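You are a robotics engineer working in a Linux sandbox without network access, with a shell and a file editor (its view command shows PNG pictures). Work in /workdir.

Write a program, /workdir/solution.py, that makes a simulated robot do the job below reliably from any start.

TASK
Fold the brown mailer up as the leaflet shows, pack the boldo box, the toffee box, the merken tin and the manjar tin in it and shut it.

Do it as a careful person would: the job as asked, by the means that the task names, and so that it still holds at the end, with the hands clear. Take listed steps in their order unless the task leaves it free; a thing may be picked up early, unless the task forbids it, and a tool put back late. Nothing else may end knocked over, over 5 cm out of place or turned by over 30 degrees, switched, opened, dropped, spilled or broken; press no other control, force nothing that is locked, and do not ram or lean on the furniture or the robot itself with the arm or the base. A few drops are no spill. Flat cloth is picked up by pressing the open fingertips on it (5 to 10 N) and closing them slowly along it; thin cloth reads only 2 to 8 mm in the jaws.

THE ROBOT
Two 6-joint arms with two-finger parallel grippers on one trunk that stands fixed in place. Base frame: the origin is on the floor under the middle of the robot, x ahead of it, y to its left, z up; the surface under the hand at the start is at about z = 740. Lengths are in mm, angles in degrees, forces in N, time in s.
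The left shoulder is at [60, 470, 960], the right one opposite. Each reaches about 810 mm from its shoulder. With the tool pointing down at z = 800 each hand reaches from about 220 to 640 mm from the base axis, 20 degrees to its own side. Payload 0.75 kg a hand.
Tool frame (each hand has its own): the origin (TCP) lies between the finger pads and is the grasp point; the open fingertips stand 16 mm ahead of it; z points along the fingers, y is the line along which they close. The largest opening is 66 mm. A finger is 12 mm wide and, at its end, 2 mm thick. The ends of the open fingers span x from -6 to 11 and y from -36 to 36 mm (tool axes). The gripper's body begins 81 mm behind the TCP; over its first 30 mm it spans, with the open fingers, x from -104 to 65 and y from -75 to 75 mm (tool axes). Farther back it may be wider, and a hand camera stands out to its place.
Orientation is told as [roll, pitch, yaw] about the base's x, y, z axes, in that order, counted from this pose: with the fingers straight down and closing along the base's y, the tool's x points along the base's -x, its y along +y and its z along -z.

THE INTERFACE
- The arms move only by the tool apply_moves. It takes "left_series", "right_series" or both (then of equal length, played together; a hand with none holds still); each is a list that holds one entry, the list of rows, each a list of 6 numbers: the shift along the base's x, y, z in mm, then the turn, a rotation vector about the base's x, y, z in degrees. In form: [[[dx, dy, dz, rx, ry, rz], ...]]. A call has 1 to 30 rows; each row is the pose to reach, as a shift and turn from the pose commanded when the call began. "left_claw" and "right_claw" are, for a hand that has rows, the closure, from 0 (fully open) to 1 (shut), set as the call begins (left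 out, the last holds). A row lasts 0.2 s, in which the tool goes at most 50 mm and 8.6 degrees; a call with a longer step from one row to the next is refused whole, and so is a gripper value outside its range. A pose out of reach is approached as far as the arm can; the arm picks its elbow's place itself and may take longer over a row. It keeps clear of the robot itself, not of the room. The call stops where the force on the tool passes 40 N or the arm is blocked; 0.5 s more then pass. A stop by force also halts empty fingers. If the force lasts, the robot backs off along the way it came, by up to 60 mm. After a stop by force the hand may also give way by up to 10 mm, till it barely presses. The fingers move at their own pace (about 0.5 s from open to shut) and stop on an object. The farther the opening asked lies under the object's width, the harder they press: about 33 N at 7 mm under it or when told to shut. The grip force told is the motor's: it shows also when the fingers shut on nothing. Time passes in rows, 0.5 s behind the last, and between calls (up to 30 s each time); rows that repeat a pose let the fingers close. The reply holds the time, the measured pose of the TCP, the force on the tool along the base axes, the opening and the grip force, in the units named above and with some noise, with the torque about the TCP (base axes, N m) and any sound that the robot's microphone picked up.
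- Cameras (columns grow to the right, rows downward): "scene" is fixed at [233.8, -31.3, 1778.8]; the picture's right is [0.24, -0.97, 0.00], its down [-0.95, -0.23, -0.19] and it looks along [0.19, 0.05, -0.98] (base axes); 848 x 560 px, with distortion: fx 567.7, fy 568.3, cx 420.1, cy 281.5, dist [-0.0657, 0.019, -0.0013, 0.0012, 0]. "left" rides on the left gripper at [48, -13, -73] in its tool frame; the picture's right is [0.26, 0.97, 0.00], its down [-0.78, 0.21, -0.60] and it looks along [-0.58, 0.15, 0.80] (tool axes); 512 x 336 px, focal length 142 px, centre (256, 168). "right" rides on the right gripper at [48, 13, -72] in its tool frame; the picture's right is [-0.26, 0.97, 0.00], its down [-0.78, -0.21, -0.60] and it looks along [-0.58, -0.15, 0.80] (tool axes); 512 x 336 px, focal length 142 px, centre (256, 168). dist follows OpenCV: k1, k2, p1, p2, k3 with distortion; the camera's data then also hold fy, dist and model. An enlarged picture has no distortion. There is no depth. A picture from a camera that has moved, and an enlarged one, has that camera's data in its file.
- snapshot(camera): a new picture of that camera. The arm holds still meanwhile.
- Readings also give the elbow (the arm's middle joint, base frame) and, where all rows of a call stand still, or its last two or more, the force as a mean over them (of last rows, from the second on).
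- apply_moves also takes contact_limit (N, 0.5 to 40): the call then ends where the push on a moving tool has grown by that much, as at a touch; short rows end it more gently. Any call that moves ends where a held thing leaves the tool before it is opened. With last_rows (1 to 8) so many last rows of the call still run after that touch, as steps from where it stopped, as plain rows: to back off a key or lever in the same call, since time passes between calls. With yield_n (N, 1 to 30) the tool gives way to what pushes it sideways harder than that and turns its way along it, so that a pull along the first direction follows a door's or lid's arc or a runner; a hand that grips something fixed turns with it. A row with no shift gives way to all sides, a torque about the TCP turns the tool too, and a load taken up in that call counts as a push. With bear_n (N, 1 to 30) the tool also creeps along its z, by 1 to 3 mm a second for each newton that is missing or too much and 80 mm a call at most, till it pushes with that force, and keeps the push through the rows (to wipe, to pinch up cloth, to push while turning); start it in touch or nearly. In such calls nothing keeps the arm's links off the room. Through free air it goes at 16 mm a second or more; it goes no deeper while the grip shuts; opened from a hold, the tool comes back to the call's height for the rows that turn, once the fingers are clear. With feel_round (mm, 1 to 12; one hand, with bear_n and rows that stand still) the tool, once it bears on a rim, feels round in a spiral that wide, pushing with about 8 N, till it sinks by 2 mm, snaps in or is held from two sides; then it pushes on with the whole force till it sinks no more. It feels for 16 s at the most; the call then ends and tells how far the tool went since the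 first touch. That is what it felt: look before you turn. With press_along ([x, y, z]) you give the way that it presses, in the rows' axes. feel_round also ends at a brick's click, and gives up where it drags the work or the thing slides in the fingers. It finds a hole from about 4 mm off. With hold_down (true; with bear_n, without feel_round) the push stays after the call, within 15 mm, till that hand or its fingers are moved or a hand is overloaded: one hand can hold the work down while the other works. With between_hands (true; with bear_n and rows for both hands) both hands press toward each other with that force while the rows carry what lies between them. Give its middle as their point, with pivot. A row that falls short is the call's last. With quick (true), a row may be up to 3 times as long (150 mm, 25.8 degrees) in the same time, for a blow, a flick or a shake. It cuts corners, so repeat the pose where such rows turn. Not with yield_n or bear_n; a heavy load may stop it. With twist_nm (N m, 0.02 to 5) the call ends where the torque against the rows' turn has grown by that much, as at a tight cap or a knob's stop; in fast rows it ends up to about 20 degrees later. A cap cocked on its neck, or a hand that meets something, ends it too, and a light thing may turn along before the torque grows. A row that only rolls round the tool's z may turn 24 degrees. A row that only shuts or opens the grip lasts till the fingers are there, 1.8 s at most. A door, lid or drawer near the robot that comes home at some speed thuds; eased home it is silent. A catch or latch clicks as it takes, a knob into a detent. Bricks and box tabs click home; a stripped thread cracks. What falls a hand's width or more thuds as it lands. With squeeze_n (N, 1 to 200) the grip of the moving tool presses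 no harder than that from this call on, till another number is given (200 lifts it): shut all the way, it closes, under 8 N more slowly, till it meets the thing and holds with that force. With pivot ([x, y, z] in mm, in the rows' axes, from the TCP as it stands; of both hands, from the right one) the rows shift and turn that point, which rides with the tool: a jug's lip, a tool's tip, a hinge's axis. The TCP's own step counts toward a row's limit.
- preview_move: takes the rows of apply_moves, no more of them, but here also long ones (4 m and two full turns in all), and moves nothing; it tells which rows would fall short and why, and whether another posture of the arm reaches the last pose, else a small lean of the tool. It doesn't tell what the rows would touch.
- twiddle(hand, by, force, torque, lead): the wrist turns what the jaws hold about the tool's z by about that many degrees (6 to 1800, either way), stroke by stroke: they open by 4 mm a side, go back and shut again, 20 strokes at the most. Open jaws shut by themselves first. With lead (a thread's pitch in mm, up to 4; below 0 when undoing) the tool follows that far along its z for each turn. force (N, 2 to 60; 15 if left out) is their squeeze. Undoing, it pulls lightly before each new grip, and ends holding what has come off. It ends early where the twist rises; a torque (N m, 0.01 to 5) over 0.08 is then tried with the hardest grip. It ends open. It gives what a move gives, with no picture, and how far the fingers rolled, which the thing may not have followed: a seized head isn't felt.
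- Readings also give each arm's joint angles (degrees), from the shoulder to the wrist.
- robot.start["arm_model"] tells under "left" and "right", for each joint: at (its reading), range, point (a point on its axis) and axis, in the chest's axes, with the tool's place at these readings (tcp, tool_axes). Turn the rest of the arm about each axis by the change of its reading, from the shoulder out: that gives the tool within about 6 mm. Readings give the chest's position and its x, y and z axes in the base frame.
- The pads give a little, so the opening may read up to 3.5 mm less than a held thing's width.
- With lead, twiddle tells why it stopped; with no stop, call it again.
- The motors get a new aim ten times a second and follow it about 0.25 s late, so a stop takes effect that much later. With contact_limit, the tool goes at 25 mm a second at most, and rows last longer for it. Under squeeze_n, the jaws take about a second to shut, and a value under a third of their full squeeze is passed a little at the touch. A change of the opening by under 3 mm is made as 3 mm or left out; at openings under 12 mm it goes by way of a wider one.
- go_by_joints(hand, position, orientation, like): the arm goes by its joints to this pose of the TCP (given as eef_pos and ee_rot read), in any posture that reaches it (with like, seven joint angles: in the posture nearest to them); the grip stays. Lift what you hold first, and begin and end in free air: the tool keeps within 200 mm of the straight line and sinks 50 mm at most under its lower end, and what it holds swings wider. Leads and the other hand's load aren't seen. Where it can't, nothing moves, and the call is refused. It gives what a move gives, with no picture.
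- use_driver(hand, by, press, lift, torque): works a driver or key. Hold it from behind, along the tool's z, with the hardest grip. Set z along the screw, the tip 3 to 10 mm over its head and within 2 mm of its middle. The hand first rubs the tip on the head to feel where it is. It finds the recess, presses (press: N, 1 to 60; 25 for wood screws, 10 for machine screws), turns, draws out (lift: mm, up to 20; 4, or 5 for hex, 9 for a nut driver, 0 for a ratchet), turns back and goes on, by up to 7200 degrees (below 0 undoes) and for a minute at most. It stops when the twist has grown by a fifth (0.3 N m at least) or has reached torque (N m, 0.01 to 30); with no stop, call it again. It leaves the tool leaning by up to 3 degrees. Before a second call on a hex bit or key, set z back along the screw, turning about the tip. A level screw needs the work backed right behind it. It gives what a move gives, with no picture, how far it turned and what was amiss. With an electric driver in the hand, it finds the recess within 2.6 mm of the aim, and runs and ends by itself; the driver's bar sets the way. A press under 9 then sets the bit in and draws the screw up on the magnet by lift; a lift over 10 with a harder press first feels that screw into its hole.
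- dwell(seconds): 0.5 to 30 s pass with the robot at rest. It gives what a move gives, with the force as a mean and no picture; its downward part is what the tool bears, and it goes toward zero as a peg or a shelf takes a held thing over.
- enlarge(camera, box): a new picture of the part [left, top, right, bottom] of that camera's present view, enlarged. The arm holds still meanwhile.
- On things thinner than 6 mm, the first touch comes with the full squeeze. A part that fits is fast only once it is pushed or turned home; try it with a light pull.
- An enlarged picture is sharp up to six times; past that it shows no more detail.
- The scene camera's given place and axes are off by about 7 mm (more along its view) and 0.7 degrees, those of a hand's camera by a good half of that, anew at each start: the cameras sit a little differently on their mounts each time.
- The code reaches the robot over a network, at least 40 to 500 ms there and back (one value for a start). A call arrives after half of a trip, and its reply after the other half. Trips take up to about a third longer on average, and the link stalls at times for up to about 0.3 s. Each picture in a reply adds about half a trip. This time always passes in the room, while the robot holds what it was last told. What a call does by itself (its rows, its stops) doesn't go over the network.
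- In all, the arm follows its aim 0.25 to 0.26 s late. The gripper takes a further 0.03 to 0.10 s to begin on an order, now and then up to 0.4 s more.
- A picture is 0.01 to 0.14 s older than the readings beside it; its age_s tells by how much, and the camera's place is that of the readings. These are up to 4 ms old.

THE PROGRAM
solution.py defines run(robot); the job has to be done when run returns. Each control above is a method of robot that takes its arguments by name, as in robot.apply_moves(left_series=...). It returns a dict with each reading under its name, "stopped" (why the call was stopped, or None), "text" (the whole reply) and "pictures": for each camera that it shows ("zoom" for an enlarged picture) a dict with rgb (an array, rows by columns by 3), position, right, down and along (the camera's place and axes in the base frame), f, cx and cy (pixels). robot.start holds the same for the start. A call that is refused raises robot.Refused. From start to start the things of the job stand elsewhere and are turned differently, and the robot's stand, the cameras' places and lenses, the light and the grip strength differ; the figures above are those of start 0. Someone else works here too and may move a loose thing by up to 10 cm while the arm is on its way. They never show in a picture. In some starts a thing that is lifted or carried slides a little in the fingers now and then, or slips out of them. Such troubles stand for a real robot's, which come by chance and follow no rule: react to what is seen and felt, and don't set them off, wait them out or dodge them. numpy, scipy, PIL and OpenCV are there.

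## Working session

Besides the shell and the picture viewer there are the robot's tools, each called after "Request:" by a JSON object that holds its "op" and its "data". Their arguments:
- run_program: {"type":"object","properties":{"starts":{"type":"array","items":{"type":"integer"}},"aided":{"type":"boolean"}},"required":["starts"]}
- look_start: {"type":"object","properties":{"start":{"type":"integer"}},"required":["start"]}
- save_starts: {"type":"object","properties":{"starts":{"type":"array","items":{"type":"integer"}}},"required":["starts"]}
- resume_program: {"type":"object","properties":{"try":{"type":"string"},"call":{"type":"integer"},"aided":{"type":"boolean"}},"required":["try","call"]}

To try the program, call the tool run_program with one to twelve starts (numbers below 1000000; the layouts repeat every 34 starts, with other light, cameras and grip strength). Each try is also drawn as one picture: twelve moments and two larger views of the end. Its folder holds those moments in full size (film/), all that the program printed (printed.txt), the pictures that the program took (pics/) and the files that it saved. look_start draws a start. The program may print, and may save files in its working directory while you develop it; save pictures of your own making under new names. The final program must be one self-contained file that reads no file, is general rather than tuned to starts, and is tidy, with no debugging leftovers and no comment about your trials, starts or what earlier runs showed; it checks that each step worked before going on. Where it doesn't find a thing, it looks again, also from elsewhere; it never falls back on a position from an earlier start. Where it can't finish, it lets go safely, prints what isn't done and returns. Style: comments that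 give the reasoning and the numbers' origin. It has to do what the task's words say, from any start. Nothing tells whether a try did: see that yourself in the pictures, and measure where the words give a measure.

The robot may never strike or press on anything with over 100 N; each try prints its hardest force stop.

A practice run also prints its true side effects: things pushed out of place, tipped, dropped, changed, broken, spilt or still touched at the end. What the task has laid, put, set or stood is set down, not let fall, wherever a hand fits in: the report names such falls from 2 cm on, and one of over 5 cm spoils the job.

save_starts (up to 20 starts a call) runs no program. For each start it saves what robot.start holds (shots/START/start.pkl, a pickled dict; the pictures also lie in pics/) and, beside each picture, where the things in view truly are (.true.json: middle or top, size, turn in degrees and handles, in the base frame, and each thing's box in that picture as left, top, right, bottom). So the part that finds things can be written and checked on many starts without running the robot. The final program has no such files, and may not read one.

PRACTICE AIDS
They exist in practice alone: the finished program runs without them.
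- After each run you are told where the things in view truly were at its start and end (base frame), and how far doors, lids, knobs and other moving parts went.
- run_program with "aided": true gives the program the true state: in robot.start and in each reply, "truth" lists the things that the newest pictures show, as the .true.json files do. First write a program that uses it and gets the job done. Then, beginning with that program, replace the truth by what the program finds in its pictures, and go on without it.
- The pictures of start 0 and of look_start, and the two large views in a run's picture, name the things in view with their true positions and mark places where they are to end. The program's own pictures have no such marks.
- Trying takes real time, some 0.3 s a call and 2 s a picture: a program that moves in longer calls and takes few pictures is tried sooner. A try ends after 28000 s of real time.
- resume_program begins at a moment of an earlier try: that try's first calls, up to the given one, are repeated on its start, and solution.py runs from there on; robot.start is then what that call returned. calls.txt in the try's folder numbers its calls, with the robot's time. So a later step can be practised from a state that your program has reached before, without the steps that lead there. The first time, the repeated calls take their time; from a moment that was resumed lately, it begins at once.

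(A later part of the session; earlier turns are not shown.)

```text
truly, at the end (base frame, mm): brown mailer middle [408.0, 1.0, 741.0], turned -85.0 degrees; boldo box middle [414.0, 19.0, 758.0], turned 4.0 degrees; brown mailer left wall top middle [399.0, 101.0, 801.0], turned to 83.9 degrees (shut 90.0, open 0.0); brown mailer right wall top middle [416.0, -99.0, 801.0], turned to 81.3 degrees (shut 90.0, open 0.0); brown mailer left lid wing middle [400.0, 93.0, 777.0], turned to 89.6 degrees (shut 90.0, open 0.0); brown mailer left outer wall middle [399.0, 104.0, 771.0], turned to 89.6 degrees (shut 90.0, open 0.0); brown mailer left inner wall middle [399.0, 97.0, 772.0], turned to 95.3 degrees (shut 90.0, open 0.0); brown mailer right lid wing middle [416.0, -90.0, 777.0], turned to 93.1 degrees (shut 90.0, open 0.0); brown mailer right outer wall middle [417.0, -102.0, 771.0], turned to 89.6 degrees (shut 90.0, open 0.0); brown mailer left front ear middle [367.0, 98.0, 770.0], turned to 89.5 degrees (shut 90.0, open 0.0); brown mailer right inner wall middle [416.0, -95.0, 773.0], turned to 97.9 degrees (shut 90.0, open 0.0); brown mailer lid middle [408.0, 1.0, 798.0], turned to 91.1 degrees (shut 90.0, open 0.0); brown mailer front wall middle [351.0, -4.0, 771.0], turned to 89.1 degrees (shut 90.0, open 0.0); brown mailer tuck flap middle [354.0, -4.0, 770.0], turned to 88.5 degrees (shut 90.0, open 0.0); brown mailer back wall middle [463.0, 6.0, 771.0], turned to 91.3 degrees (shut 90.0, open 0.0); leaflet middle [684.0, -49.0, 873.0], turned -96.0 degrees
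truly, parts that move: brown mailer right back ear turns from 90 (shut) to 0 (open) degrees: 0 at the start, -1.2 to 141 on the way, 89.5 at the end; brown mailer right lid wing turns from 90 (shut) to 0 (open) degrees: 0 at the start, 0 to 155.5 on the way, 93.1 at the end; brown mailer right inner wall turns from 90 (shut) to 0 (open) degrees: 0 at the start, 0 to 107.5 on the way, 97.9 at the end; brown mailer right wall top turns from 90 (shut) to 0 (open) degrees: 0 at the start, -0.3 to 132.2 on the way, 81.3 at the end; brown mailer back wall turns from 90 (shut) to 0 (open) degrees: -0 at the start, -0 to 137.8 on the way, 91.3 at the end; brown mailer right outer wall turns from 90 (shut) to 0 (open) degrees: -0 at the start, -0 to 90 on the way, 89.6 at the end; brown mailer left outer wall turns from 90 (shut) to 0 (open) degrees: -0 at the start, -1.2 to 90.4 on the way, 89.6 at the end; brown mailer left back ear turns from 90 (shut) to 0 (open) degrees: 0 at the start, -1.8 to 138.5 on the way, 89.5 at the end
The mailer is folded, packed and shut.

start 43: the program ran to its end; ended at 1896 s after 864 calls; force stops 0; side effects: none; picture: runs/096_start43/film.png
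truly, at the start (base frame, mm): brown mailer middle [271.0, 31.0, 741.0], turned -80.0 degrees; boldo box middle [299.0, 351.0, 755.0], turned 125.0 degrees; brown mailer inside top [274.0, 32.0, 743.0], turned -80.0 degrees; toffee box middle [466.0, 261.0, 751.0], turned -12.0 degrees; merken tin middle [411.0, -192.0, 755.0], turned -80.0 degrees; manjar tin middle [486.0, -163.0, 755.0], turned -6.0 degrees; brown mailer left lid wing middle [419.0, 174.0, 741.0], turned to 0.0 degrees (shut 90.0, open 0.0); brown mailer left back ear middle [332.0, 169.0, 741.0], turned to 0.0 degrees (shut 90.0, open 0.0); brown mailer right outer wall middle [294.0, -100.0, 741.0], turned to -0.0 degrees (shut 90.0, open 0.0); brown mailer right wall top middle [300.0, -132.0, 741.0], turned to 0.0 degrees (shut 90.0, open 0.0); brown mailer right front ear middle [209.0, -107.0, 741.0], turned to -0.0 degrees (shut 90.0, open 0.0); brown mailer right inner wall middle [306.0, -164.0, 741.0], turned to 0.0 degrees (shut 90.0, open 0.0); brown mailer left inner wall middle [235.0, 226.0, 741.0], turned to 0.0 degrees (shut 90.0, open 0.0); brown mailer left wall top middle [241.0, 195.0, 741.0], turned to 0.0 degrees (shut 90.0, open 0.0); brown mailer right back ear middle [376.0, -77.0, 741.0], turned to 0.0 degrees (shut 90.0, open 0.0); brown mailer left outer wall middle [247.0, 162.0, 741.0], turned to -0.0 degrees (shut 90.0, open 0.0)
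truly, at the end (base frame, mm): brown mailer middle [399.0, 2.0, 741.0], turned -85.0 degrees; boldo box middle [400.0, 20.0, 758.0], turned 5.0 degrees; brown mailer left wall top middle [390.0, 102.0, 801.0], turned to 83.7 degrees (shut 90.0, open 0.0); brown mailer right wall top middle [407.0, -97.0, 801.0], turned to 81.2 degrees (shut 90.0, open 0.0); brown mailer left lid wing middle [392.0, 93.0, 777.0], turned to 91.8 degrees (shut 90.0, open 0.0); brown mailer left outer wall middle [390.0, 106.0, 771.0], turned to 89.6 degrees (shut 90.0, open 0.0); brown mailer left inner wall middle [391.0, 99.0, 772.0], turned to 95.5 degrees (shut 90.0, open 0.0); brown mailer right outer wall middle [407.0, -101.0, 771.0], turned to 89.6 degrees (shut 90.0, open 0.0); brown mailer right lid wing middle [406.0, -89.0, 776.0], turned to 91.7 degrees (shut 90.0, open 0.0); brown mailer right front ear middle [375.0, -100.0, 770.0], turned to 89.5 degrees (shut 90.0, open 0.0); brown mailer right inner wall middle [406.0, -94.0, 773.0], turned to 98.0 degrees (shut 90.0, open 0.0); brown mailer left front ear middle [359.0, 100.0, 770.0], turned to 89.5 degrees (shut 90.0, open 0.0); brown mailer lid middle [399.0, 2.0, 798.0], turned to 91.1 degrees (shut 90.0, open 0.0); brown mailer front wall middle [342.0, -2.0, 771.0], turned to 89.1 degrees (shut 90.0, open 0.0); brown mailer tuck flap middle [345.0, -2.0, 770.0], turned to 88.4 degrees (shut 90.0, open 0.0); brown mailer back wall middle [454.0, 7.0, 771.0], turned to 91.3 degrees (shut 90.0, open 0.0)
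truly, parts that move: brown mailer left lid wing turns from 90 (shut) to 0 (open) degrees: 0 at the start, 0 to 153.5 on the way, 91.8 at the end; brown mailer left back ear turns from 90 (shut) to 0 (open) degrees: 0 at the start, -1.6 to 138.6 on the way, 89.5 at the end; brown mailer right outer wall turns from 90 (shut) to 0 (open) degrees: -0 at the start, -0 to 90 on the way, 89.6 at the end; brown mailer right wall top turns from 90 (shut) to 0 (open) degrees: 0 at the start, -0.3 to 136.3 on the way, 81.2 at the end; brown mailer right front ear turns from 90 (shut) to 0 (open) degrees: -0 at the start, -1.3 to 129 on the way, 89.5 at the end; brown mailer right inner wall turns from 90 (shut) to 0 (open) degrees: 0 at the start, 0 to 107.5 on the way, 98 at the end; brown mailer left inner wall turns from 90 (shut) to 0 (open) degrees: 0 at the start, -0.3 to 109 on the way, 95.5 at the end; brown mailer left wall top turns from 90 (shut) to 0 (open) degrees: 0 at the start, -0.3 to 118.4 on the way, 83.7 at the end
The mailer is folded, packed and shut.

start 44: the program ran to its end; ended at 1740 s after 826 calls; force stops 0; side effects: none; picture: runs/096_start44/film.png
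truly, at the start (base frame, mm): brown mailer middle [362.0, -86.0, 741.0], turned -60.0 degrees; boldo box middle [335.0, 170.0, 755.0], turned 2.0 degrees; brown mailer inside top [366.0, -84.0, 743.0], turned -60.0 degrees; toffee box middle [419.0, 192.0, 751.0], turned 97.0 degrees; merken tin middle [310.0, -313.0, 755.0], turned -71.0 degrees; manjar tin middle [546.0, -286.0, 755.0], turned 173.0 degrees; brown mailer right inner wall middle [461.0, -258.0, 741.0], turned to 0.0 degrees (shut 90.0, open 0.0); brown mailer right wall top middle [445.0, -230.0, 741.0], turned to 0.0 degrees (shut 90.0, open 0.0); brown mailer right front ear middle [351.0, -236.0, 741.0], turned to -0.0 degrees (shut 90.0, open 0.0); brown mailer right outer wall middle [428.0, -201.0, 741.0], turned to -0.0 degrees (shut 90.0, open 0.0); brown mailer left back ear middle [374.0, 65.0, 741.0], turned to 0.0 degrees (shut 90.0, open 0.0); brown mailer left wall top middle [280.0, 59.0, 741.0], turned to 0.0 degrees (shut 90.0, open 0.0); brown mailer left inner wall middle [264.0, 87.0, 741.0], turned to 0.0 degrees (shut 90.0, open 0.0); brown mailer left outer wall middle [296.0, 30.0, 741.0], turned to -0.0 degrees (shut 90.0, open 0.0); brown mailer right back ear middle [498.0, -152.0, 741.0], turned to 0.0 degrees (shut 90.0, open 0.0); brown mailer left lid wing middle [455.0, 98.0, 741.0], turned to 0.0 degrees (shut 90.0, open 0.0)
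truly, at the end (base frame, mm): brown mailer middle [397.0, -4.0, 741.0], turned -86.0 degrees; boldo box middle [398.0, 14.0, 758.0], turned -177.0 degrees; brown mailer right wall top middle [404.0, -103.0, 801.0], turned to 81.4 degrees (shut 90.0, open 0.0); brown mailer left wall top middle [389.0, 96.0, 801.0], turned to 83.6 degrees (shut 90.0, open 0.0); brown mailer right lid wing middle [404.0, -96.0, 776.0], turned to 89.2 degrees (shut 90.0, open 0.0); brown mailer right outer wall middle [405.0, -107.0, 771.0], turned to 89.6 degrees (shut 90.0, open 0.0); brown mailer right front ear middle [373.0, -106.0, 770.0], turned to 89.5 degrees (shut 90.0, open 0.0); brown mailer right inner wall middle [404.0, -100.0, 773.0], turned to 97.9 degrees (shut 90.0, open 0.0); brown mailer left outer wall middle [389.0, 100.0, 771.0], turned to 89.6 degrees (shut 90.0, open 0.0); brown mailer left lid wing middle [390.0, 87.0, 777.0], turned to 94.1 degrees (shut 90.0, open 0.0); brown mailer left inner wall middle [389.0, 93.0, 772.0], turned to 95.6 degrees (shut 90.0, open 0.0); brown mailer left front ear middle [357.0, 94.0, 770.0], turned to 89.5 degrees (shut 90.0, open 0.0); brown mailer lid middle [397.0, -3.0, 798.0], turned to 91.1 degrees (shut 90.0, open 0.0); brown mailer front wall middle [340.0, -8.0, 771.0], turned to 89.1 degrees (shut 90.0, open 0.0); brown mailer tuck flap middle [343.0, -8.0, 770.0], turned to 88.4 degrees (shut 90.0, open 0.0); brown mailer back wall middle [452.0, 1.0, 771.0], turned to 91.3 degrees (shut 90.0, open 0.0)
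truly, parts that move: brown mailer right inner wall turns from 90 (shut) to 0 (open) degrees: 0 at the start, -0.5 to 110.1 on the way, 97.9 at the end; brown mailer right wall top turns from 90 (shut) to 0 (open) degrees: 0 at the start, -0.4 to 136.1 on the way, 81.4 at the end; brown mailer right front ear turns from 90 (shut) to 0 (open) degrees: -0 at the start, -1.3 to 129.9 on the way, 89.5 at the end; brown mailer right outer wall turns from 90 (shut) to 0 (open) degrees: -0 at the start, -0 to 90 on the way, 89.6 at the end; brown mailer left back ear turns from 90 (shut) to 0 (open) degrees: 0 at the start, -1.3 to 136.2 on the way, 89.5 at the end; brown mailer left wall top turns from 90 (shut) to 0 (open) degrees: 0 at the start, -0.2 to 133 on the way, 83.6 at the end; brown mailer left inner wall turns from 90 (shut) to 0 (open) degrees: 0 at the start, 0 to 104 on the way, 95.6 at the end; brown mailer left outer wall turns from 90 (shut) to 0 (open) degrees: -0 at the start, -0.6 to 90.1 on the way, 89.6 at the end
The mailer is folded, packed and shut.

start 47: the program ran to its end; ended at 2050 s after 880 calls; force stops 0; side effects: none; picture: runs/096_start47/film.png
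truly, at the start (base frame, mm): brown mailer middle [327.0, 55.0, 741.0], turned -103.0 degrees; boldo box middle [488.0, 275.0, 755.0], turned 49.0 degrees; brown mailer inside top [331.0, 54.0, 743.0], turned -103.0 degrees; toffee box middle [586.0, 220.0, 751.0], turned -172.0 degrees; merken tin middle [309.0, -247.0, 755.0], turned -25.0 degrees; manjar tin middle [425.0, -197.0, 755.0], turned 1.0 degrees; brown mailer left wall top middle [365.0, 217.0, 741.0], turned to 0.0 degrees (shut 90.0, open 0.0); brown mailer left outer wall middle [358.0, 185.0, 741.0], turned to -0.0 degrees (shut 90.0, open 0.0); brown mailer left inner wall middle [373.0, 248.0, 741.0], turned to 0.0 degrees (shut 90.0, open 0.0); brown mailer right wall top middle [289.0, -106.0, 741.0], turned to 0.0 degrees (shut 90.0, open 0.0); brown mailer right inner wall middle [282.0, -138.0, 741.0], turned to 0.0 degrees (shut 90.0, open 0.0); brown mailer right outer wall middle [297.0, -74.0, 741.0], turned to -0.0 degrees (shut 90.0, open 0.0); brown mailer left back ear middle [438.0, 158.0, 741.0], turned to 0.0 degrees (shut 90.0, open 0.0); brown mailer right back ear middle [381.0, -86.0, 741.0], turned to 0.0 degrees (shut 90.0, open 0.0); brown mailer left front ear middle [273.0, 196.0, 741.0], turned to -0.0 degrees (shut 90.0, open 0.0); brown mailer right front ear middle [216.0, -47.0, 741.0], turned to -0.0 degrees (shut 90.0, open 0.0)
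truly, at the end (base frame, mm): brown mailer middle [401.0, 6.0, 741.0], turned -85.0 degrees; boldo box middle [405.0, 17.0, 758.0], turned 4.0 degrees; manjar tin middle [435.0, -36.0, 758.0], turned 36.0 degrees; brown mailer left wall top middle [392.0, 106.0, 801.0], turned to 84.0 degrees (shut 90.0, open 0.0); brown mailer right wall top middle [411.0, -94.0, 801.0], turned to 84.4 degrees (shut 90.0, open 0.0); brown mailer left lid wing middle [393.0, 98.0, 777.0], turned to 90.0 degrees (shut 90.0, open 0.0); brown mailer left outer wall middle [391.0, 109.0, 771.0], turned to 89.6 degrees (shut 90.0, open 0.0); brown mailer left inner wall middle [392.0, 102.0, 772.0], turned to 95.3 degrees (shut 90.0, open 0.0); brown mailer left front ear middle [360.0, 103.0, 770.0], turned to 89.5 degrees (shut 90.0, open 0.0); brown mailer right front ear middle [379.0, -97.0, 770.0], turned to 89.5 degrees (shut 90.0, open 0.0); brown mailer right lid wing middle [410.0, -85.0, 776.0], turned to 91.1 degrees (shut 90.0, open 0.0); brown mailer right outer wall middle [411.0, -97.0, 771.0], turned to 89.6 degrees (shut 90.0, open 0.0); brown mailer right inner wall middle [410.0, -90.0, 772.0], turned to 94.9 degrees (shut 90.0, open 0.0); brown mailer lid middle [401.0, 6.0, 798.0], turned to 91.1 degrees (shut 90.0, open 0.0); brown mailer front wall middle [345.0, 1.0, 771.0], turned to 89.1 degrees (shut 90.0, open 0.0); brown mailer back wall middle [457.0, 11.0, 771.0], turned to 91.3 degrees (shut 90.0, open 0.0)
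truly, parts that move: brown mailer left wall top turns from 90 (shut) to 0 (open) degrees: 0 at the start, -0.3 to 134.5 on the way, 84 at the end; brown mailer left outer wall turns from 90 (shut) to 0 (open) degrees: -0 at the start, -0.8 to 90.1 on the way, 89.6 at the end; brown mailer left inner wall turns from 90 (shut) to 0 (open) degrees: 0 at the start, 0 to 102.3 on the way, 95.3 at the end; brown mailer right wall top turns from 90 (shut) to 0 (open) degrees: 0 at the start, -0.2 to 133.5 on the way, 84.4 at the end; brown mailer right inner wall turns from 90 (shut) to 0 (open) degrees: 0 at the start, -0.1 to 107.2 on the way, 94.9 at the end; brown mailer right outer wall turns from 90 (shut) to 0 (open) degrees: -0 at the start, -0 to 89.9 on the way, 89.6 at the end; brown mailer left back ear turns from 90 (shut) to 0 (open) degrees: 0 at the start, -1.5 to 136.7 on the way, 89.5 at the end; brown mailer right back ear turns from 90 (shut) to 0 (open) degrees: 0 at the start, -1.2 to 136.3 on the way, 89.5 at the end
The mailer is folded, packed and shut.

start 48: the program ran to its end; ended at 1757 s after 839 calls; force stops 0; side effects: none; picture: runs/096_start48/film.png
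truly, at the start (base frame, mm): brown mailer middle [333.0, 17.0, 741.0], turned -104.0 degrees; boldo box middle [327.0, 416.0, 755.0], turned 42.0 degrees; brown mailer inside top [337.0, 16.0, 743.0], turned -104.0 degrees; toffee box middle [390.0, 308.0, 751.0], turned 103.0 degrees; merken tin middle [424.0, -280.0, 755.0], turned 101.0 degrees; manjar tin middle [530.0, -280.0, 755.0], turned 155.0 degrees; brown mailer left front ear middle [282.0, 159.0, 741.0], turned to -0.0 degrees (shut 90.0, open 0.0); brown mailer right outer wall middle [300.0, -111.0, 741.0], turned to -0.0 degrees (shut 90.0, open 0.0); brown mailer left outer wall middle [366.0, 146.0, 741.0], turned to -0.0 degrees (shut 90.0, open 0.0); brown mailer right wall top middle [292.0, -143.0, 741.0], turned to 0.0 degrees (shut 90.0, open 0.0); brown mailer right back ear middle [384.0, -124.0, 741.0], turned to 0.0 degrees (shut 90.0, open 0.0); brown mailer left wall top middle [374.0, 178.0, 741.0], turned to 0.0 degrees (shut 90.0, open 0.0); brown mailer right inner wall middle [284.0, -174.0, 741.0], turned to 0.0 degrees (shut 90.0, open 0.0); brown mailer left inner wall middle [382.0, 209.0, 741.0], turned to 0.0 degrees (shut 90.0, open 0.0); brown mailer right front ear middle [220.0, -82.0, 741.0], turned to -0.0 degrees (shut 90.0, open 0.0); brown mailer front wall middle [250.0, 39.0, 741.0], turned to 0.0 degrees (shut 90.0, open 0.0)
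truly, at the end (base frame, mm): brown mailer middle [395.0, -3.0, 741.0], turned -85.0 degrees; boldo box middle [395.0, 16.0, 758.0], turned 4.0 degrees; brown mailer right wall top middle [403.0, -103.0, 801.0], turned to 81.1 degrees (shut 90.0, open 0.0); brown mailer left wall top middle [386.0, 96.0, 801.0], turned to 84.4 degrees (shut 90.0, open 0.0); brown mailer right lid wing middle [403.0, -95.0, 776.0], turned to 89.0 degrees (shut 90.0, open 0.0); brown mailer right outer wall middle [404.0, -106.0, 771.0], turned to 89.6 degrees (shut 90.0, open 0.0); brown mailer right front ear middle [371.0, -106.0, 770.0], turned to 89.5 degrees (shut 90.0, open 0.0); brown mailer right inner wall middle [403.0, -99.0, 773.0], turned to 98.2 degrees (shut 90.0, open 0.0); brown mailer left lid wing middle [387.0, 88.0, 777.0], turned to 91.6 degrees (shut 90.0, open 0.0); brown mailer left outer wall middle [386.0, 100.0, 771.0], turned to 89.6 degrees (shut 90.0, open 0.0); brown mailer left inner wall middle [386.0, 93.0, 772.0], turned to 94.9 degrees (shut 90.0, open 0.0); brown mailer left front ear middle [354.0, 94.0, 770.0], turned to 89.5 degrees (shut 90.0, open 0.0); brown mailer lid middle [395.0, -3.0, 798.0], turned to 91.1 degrees (shut 90.0, open 0.0); brown mailer front wall middle [338.0, -8.0, 771.0], turned to 89.1 degrees (shut 90.0, open 0.0); brown mailer tuck flap middle [341.0, -8.0, 770.0], turned to 88.4 degrees (shut 90.0, open 0.0); brown mailer back wall middle [450.0, 1.0, 771.0], turned to 91.3 degrees (shut 90.0, open 0.0)
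truly, parts that move: brown mailer left front ear turns from 90 (shut) to 0 (open) degrees: -0 at the start, -0.4 to 133.7 on the way, 89.5 at the end; brown mailer right outer wall turns from 90 (shut) to 0 (open) degrees: -0 at the start, -0 to 89.9 on the way, 89.6 at the end; brown mailer left outer wall turns from 90 (shut) to 0 (open) degrees: -0 at the start, -0.7 to 90.4 on the way, 89.6 at the end; brown mailer right wall top turns from 90 (shut) to 0 (open) degrees: 0 at the start, -0.4 to 134 on the way, 81.1 at the end; brown mailer right back ear turns from 90 (shut) to 0 (open) degrees: 0 at the start, -1.2 to 138.2 on the way, 89.5 at the end; brown mailer left wall top turns from 90 (shut) to 0 (open) degrees: 0 at the start, -0.3 to 135.7 on the way, 84.4 at the end; brown mailer right inner wall turns from 90 (shut) to 0 (open) degrees: 0 at the start, -0.1 to 108 on the way, 98.2 at the end; brown mailer left inner wall turns from 90 (shut) to 0 (open) degrees: 0 at the start, 0 to 108.8 on the way, 94.9 at the end
The mailer is folded, packed and shut.

start 49: the program ran to its end; ended at 1933 s after 876 calls; force stops 0; side effects: none; picture: runs/096_start49/film.png
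truly, at the start (base frame, mm): brown mailer middle [344.0, 85.0, 741.0], turned -105.0 degrees; boldo box middle [422.0, 418.0, 755.0], turned 140.0 degrees; brown mailer inside top [348.0, 84.0, 743.0], turned -105.0 degrees; toffee box middle [595.0, 272.0, 751.0], turned -175.0 degrees; merken tin middle [436.0, -213.0, 755.0], turned -88.0 degrees; manjar tin middle [559.0, -183.0, 755.0], turned -45.0 degrees; brown mailer left wall top middle [386.0, 245.0, 741.0], turned to 0.0 degrees (shut 90.0, open 0.0); brown mailer left inner wall middle [394.0, 277.0, 741.0], turned to 0.0 degrees (shut 90.0, open 0.0); brown mailer left outer wall middle [378.0, 214.0, 741.0], turned to -0.0 degrees (shut 90.0, open 0.0); brown mailer left back ear middle [457.0, 184.0, 741.0], turned to 0.0 degrees (shut 90.0, open 0.0); brown mailer left front ear middle [294.0, 227.0, 741.0], turned to -0.0 degrees (shut 90.0, open 0.0); brown mailer left lid wing middle [538.0, 152.0, 741.0], turned to 0.0 degrees (shut 90.0, open 0.0); brown mailer back wall middle [427.0, 63.0, 741.0], turned to -0.0 degrees (shut 90.0, open 0.0); brown mailer right outer wall middle [310.0, -44.0, 741.0], turned to -0.0 degrees (shut 90.0, open 0.0); brown mailer right wall top middle [302.0, -76.0, 741.0], turned to 0.0 degrees (shut 90.0, open 0.0); brown mailer right front ear middle [230.0, -14.0, 741.0], turned to -0.0 degrees (shut 90.0, open 0.0)
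truly, at the end (base frame, mm): brown mailer middle [389.0, -1.0, 741.0], turned -84.0 degrees; boldo box middle [390.0, 18.0, 758.0], turned 4.0 degrees; brown mailer left wall top middle [379.0, 99.0, 801.0], turned to 83.3 degrees (shut 90.0, open 0.0); brown mailer right wall top middle [399.0, -100.0, 801.0], turned to 83.3 degrees (shut 90.0, open 0.0); brown mailer right lid wing middle [398.0, -92.0, 776.0], turned to 89.0 degrees (shut 90.0, open 0.0); brown mailer left lid wing middle [380.0, 91.0, 777.0], turned to 91.1 degrees (shut 90.0, open 0.0); brown mailer left outer wall middle [379.0, 102.0, 771.0], turned to 89.6 degrees (shut 90.0, open 0.0); brown mailer right outer wall middle [399.0, -104.0, 771.0], turned to 89.6 degrees (shut 90.0, open 0.0); brown mailer right front ear middle [367.0, -103.0, 770.0], turned to 89.5 degrees (shut 90.0, open 0.0); brown mailer left inner wall middle [379.0, 95.0, 772.0], turned to 95.9 degrees (shut 90.0, open 0.0); brown mailer right inner wall middle [398.0, -97.0, 772.0], turned to 95.9 degrees (shut 90.0, open 0.0); brown mailer left front ear middle [347.0, 96.0, 770.0], turned to 89.5 degrees (shut 90.0, open 0.0); brown mailer lid middle [389.0, -1.0, 798.0], turned to 91.1 degrees (shut 90.0, open 0.0); brown mailer front wall middle [332.0, -6.0, 771.0], turned to 89.1 degrees (shut 90.0, open 0.0); brown mailer tuck flap middle [335.0, -6.0, 770.0], turned to 88.5 degrees (shut 90.0, open 0.0); brown mailer back wall middle [444.0, 5.0, 771.0], turned to 91.3 degrees (shut 90.0, open 0.0)
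truly, parts that move: brown mailer left wall top turns from 90 (shut) to 0 (open) degrees: 0 at the start, -0.4 to 135.8 on the way, 83.3 at the end; brown mailer left inner wall turns from 90 (shut) to 0 (open) degrees: 0 at the start, 0 to 109.6 on the way, 95.9 at the end; brown mailer left outer wall turns from 90 (shut) to 0 (open) degrees: -0 at the start, -0.8 to 90.4 on the way, 89.6 at the end; brown mailer left back ear turns from 90 (shut) to 0 (open) degrees: 0 at the start, -0.6 to 137.1 on the way, 89.5 at the end; brown mailer left front ear turns from 90 (shut) to 0 (open) degrees: -0 at the start, -0.6 to 134 on the way, 89.5 at the end; brown mailer left lid wing turns from 90 (shut) to 0 (open) degrees: 0 at the start, 0 to 152.4 on the way, 91.1 at the end; brown mailer back wall turns from 90 (shut) to 0 (open) degrees: -0 at the start, -0 to 136.8 on the way, 91.3 at the end; brown mailer right outer wall turns from 90 (shut) to 0 (open) degrees: -0 at the start, -0 to 90 on the way, 89.6 at the end
The mailer is folded, packed and shut.

start 50: the program ran to its end; ended at 2065 s after 860 calls; force stops 1, the hardest at 40 N; side effects: none; picture: runs/096_start50/film.png
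truly, at the start (base frame, mm): brown mailer middle [326.0, 84.0, 741.0], turned -108.0 degrees; boldo box middle [416.0, 470.0, 755.0], turned 89.0 degrees; brown mailer inside top [330.0, 82.0, 743.0], turned -108.0 degrees; toffee box middle [502.0, 244.0, 751.0], turned 147.0 degrees; merken tin middle [403.0, -215.0, 755.0], turned 154.0 degrees; manjar tin middle [573.0, -221.0, 755.0], turned -86.0 degrees; brown mailer left inner wall middle [386.0, 272.0, 741.0], turned to 0.0 degrees (shut 90.0, open 0.0); brown mailer left wall top middle [377.0, 242.0, 741.0], turned to 0.0 degrees (shut 90.0, open 0.0); brown mailer right back ear middle [369.0, -61.0, 741.0], turned to 0.0 degrees (shut 90.0, open 0.0); brown mailer left outer wall middle [367.0, 210.0, 741.0], turned to -0.0 degrees (shut 90.0, open 0.0); brown mailer left back ear middle [445.0, 177.0, 741.0], turned to 0.0 degrees (shut 90.0, open 0.0); brown mailer right outer wall middle [286.0, -43.0, 741.0], turned to -0.0 degrees (shut 90.0, open 0.0); brown mailer right wall top middle [276.0, -74.0, 741.0], turned to 0.0 degrees (shut 90.0, open 0.0); brown mailer right inner wall middle [266.0, -105.0, 741.0], turned to 0.0 degrees (shut 90.0, open 0.0); brown mailer right lid wing middle [455.0, -77.0, 741.0], turned to 0.0 degrees (shut 90.0, open 0.0); brown mailer left front ear middle [284.0, 228.0, 741.0], turned to -0.0 degrees (shut 90.0, open 0.0)
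truly, at the end (base frame, mm): brown mailer middle [397.0, 0.0, 741.0], turned -85.0 degrees; boldo box middle [393.0, 14.0, 758.0], turned 7.0 degrees; brown mailer right wall top middle [405.0, -100.0, 801.0], turned to 83.7 degrees (shut 90.0, open 0.0); brown mailer left wall top middle [389.0, 100.0, 801.0], turned to 84.3 degrees (shut 90.0, open 0.0); brown mailer right lid wing middle [405.0, -91.0, 776.0], turned to 91.3 degrees (shut 90.0, open 0.0); brown mailer right outer wall middle [406.0, -103.0, 771.0], turned to 89.6 degrees (shut 90.0, open 0.0); brown mailer left lid wing middle [390.0, 91.0, 777.0], turned to 91.8 degrees (shut 90.0, open 0.0); brown mailer left outer wall middle [389.0, 104.0, 771.0], turned to 89.6 degrees (shut 90.0, open 0.0); brown mailer right front ear middle [373.0, -102.0, 770.0], turned to 89.5 degrees (shut 90.0, open 0.0); brown mailer right inner wall middle [405.0, -96.0, 772.0], turned to 95.6 degrees (shut 90.0, open 0.0); brown mailer left inner wall middle [389.0, 96.0, 772.0], turned to 94.9 degrees (shut 90.0, open 0.0); brown mailer left front ear middle [357.0, 98.0, 770.0], turned to 89.5 degrees (shut 90.0, open 0.0); brown mailer lid middle [397.0, 0.0, 798.0], turned to 91.1 degrees (shut 90.0, open 0.0); brown mailer front wall middle [340.0, -4.0, 771.0], turned to 89.1 degrees (shut 90.0, open 0.0); brown mailer tuck flap middle [343.0, -4.0, 770.0], turned to 88.4 degrees (shut 90.0, open 0.0); brown mailer back wall middle [453.0, 5.0, 771.0], turned to 91.3 degrees (shut 90.0, open 0.0)
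truly, parts that move: brown mailer left inner wall turns from 90 (shut) to 0 (open) degrees: 0 at the start, 0 to 103.4 on the way, 94.9 at the end; brown mailer left wall top turns from 90 (shut) to 0 (open) degrees: 0 at the start, -0.5 to 134.6 on the way, 84.3 at the end; brown mailer right back ear turns from 90 (shut) to 0 (open) degrees: 0 at the start, -1.2 to 136.8 on the way, 89.5 at the end; brown mailer left outer wall turns from 90 (shut) to 0 (open) degrees: -0 at the start, -0.7 to 90.1 on the way, 89.6 at the end; brown mailer left back ear turns from 90 (shut) to 0 (open) degrees: 0 at the start, -0.6 to 140 on the way, 89.5 at the end; brown mailer right outer wall turns from 90 (shut) to 0 (open) degrees: -0 at the start, -0 to 89.9 on the way, 89.6 at the end; brown mailer right wall top turns from 90 (shut) to 0 (open) degrees: 0 at the start, -0.3 to 137.6 on the way, 83.7 at the end; brown mailer right inner wall turns from 90 (shut) to 0 (open) degrees: 0 at the start, 0 to 97.9 on the way, 95.6 at the end
moving the mailer: the move was stopped: stopped in row 4 (left hand): the force on the tool passed its limit at 40 N (the readings are from after the stop); the commanded pose is now the measured one; looking again
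The mailer is folded, packed and shut.
```

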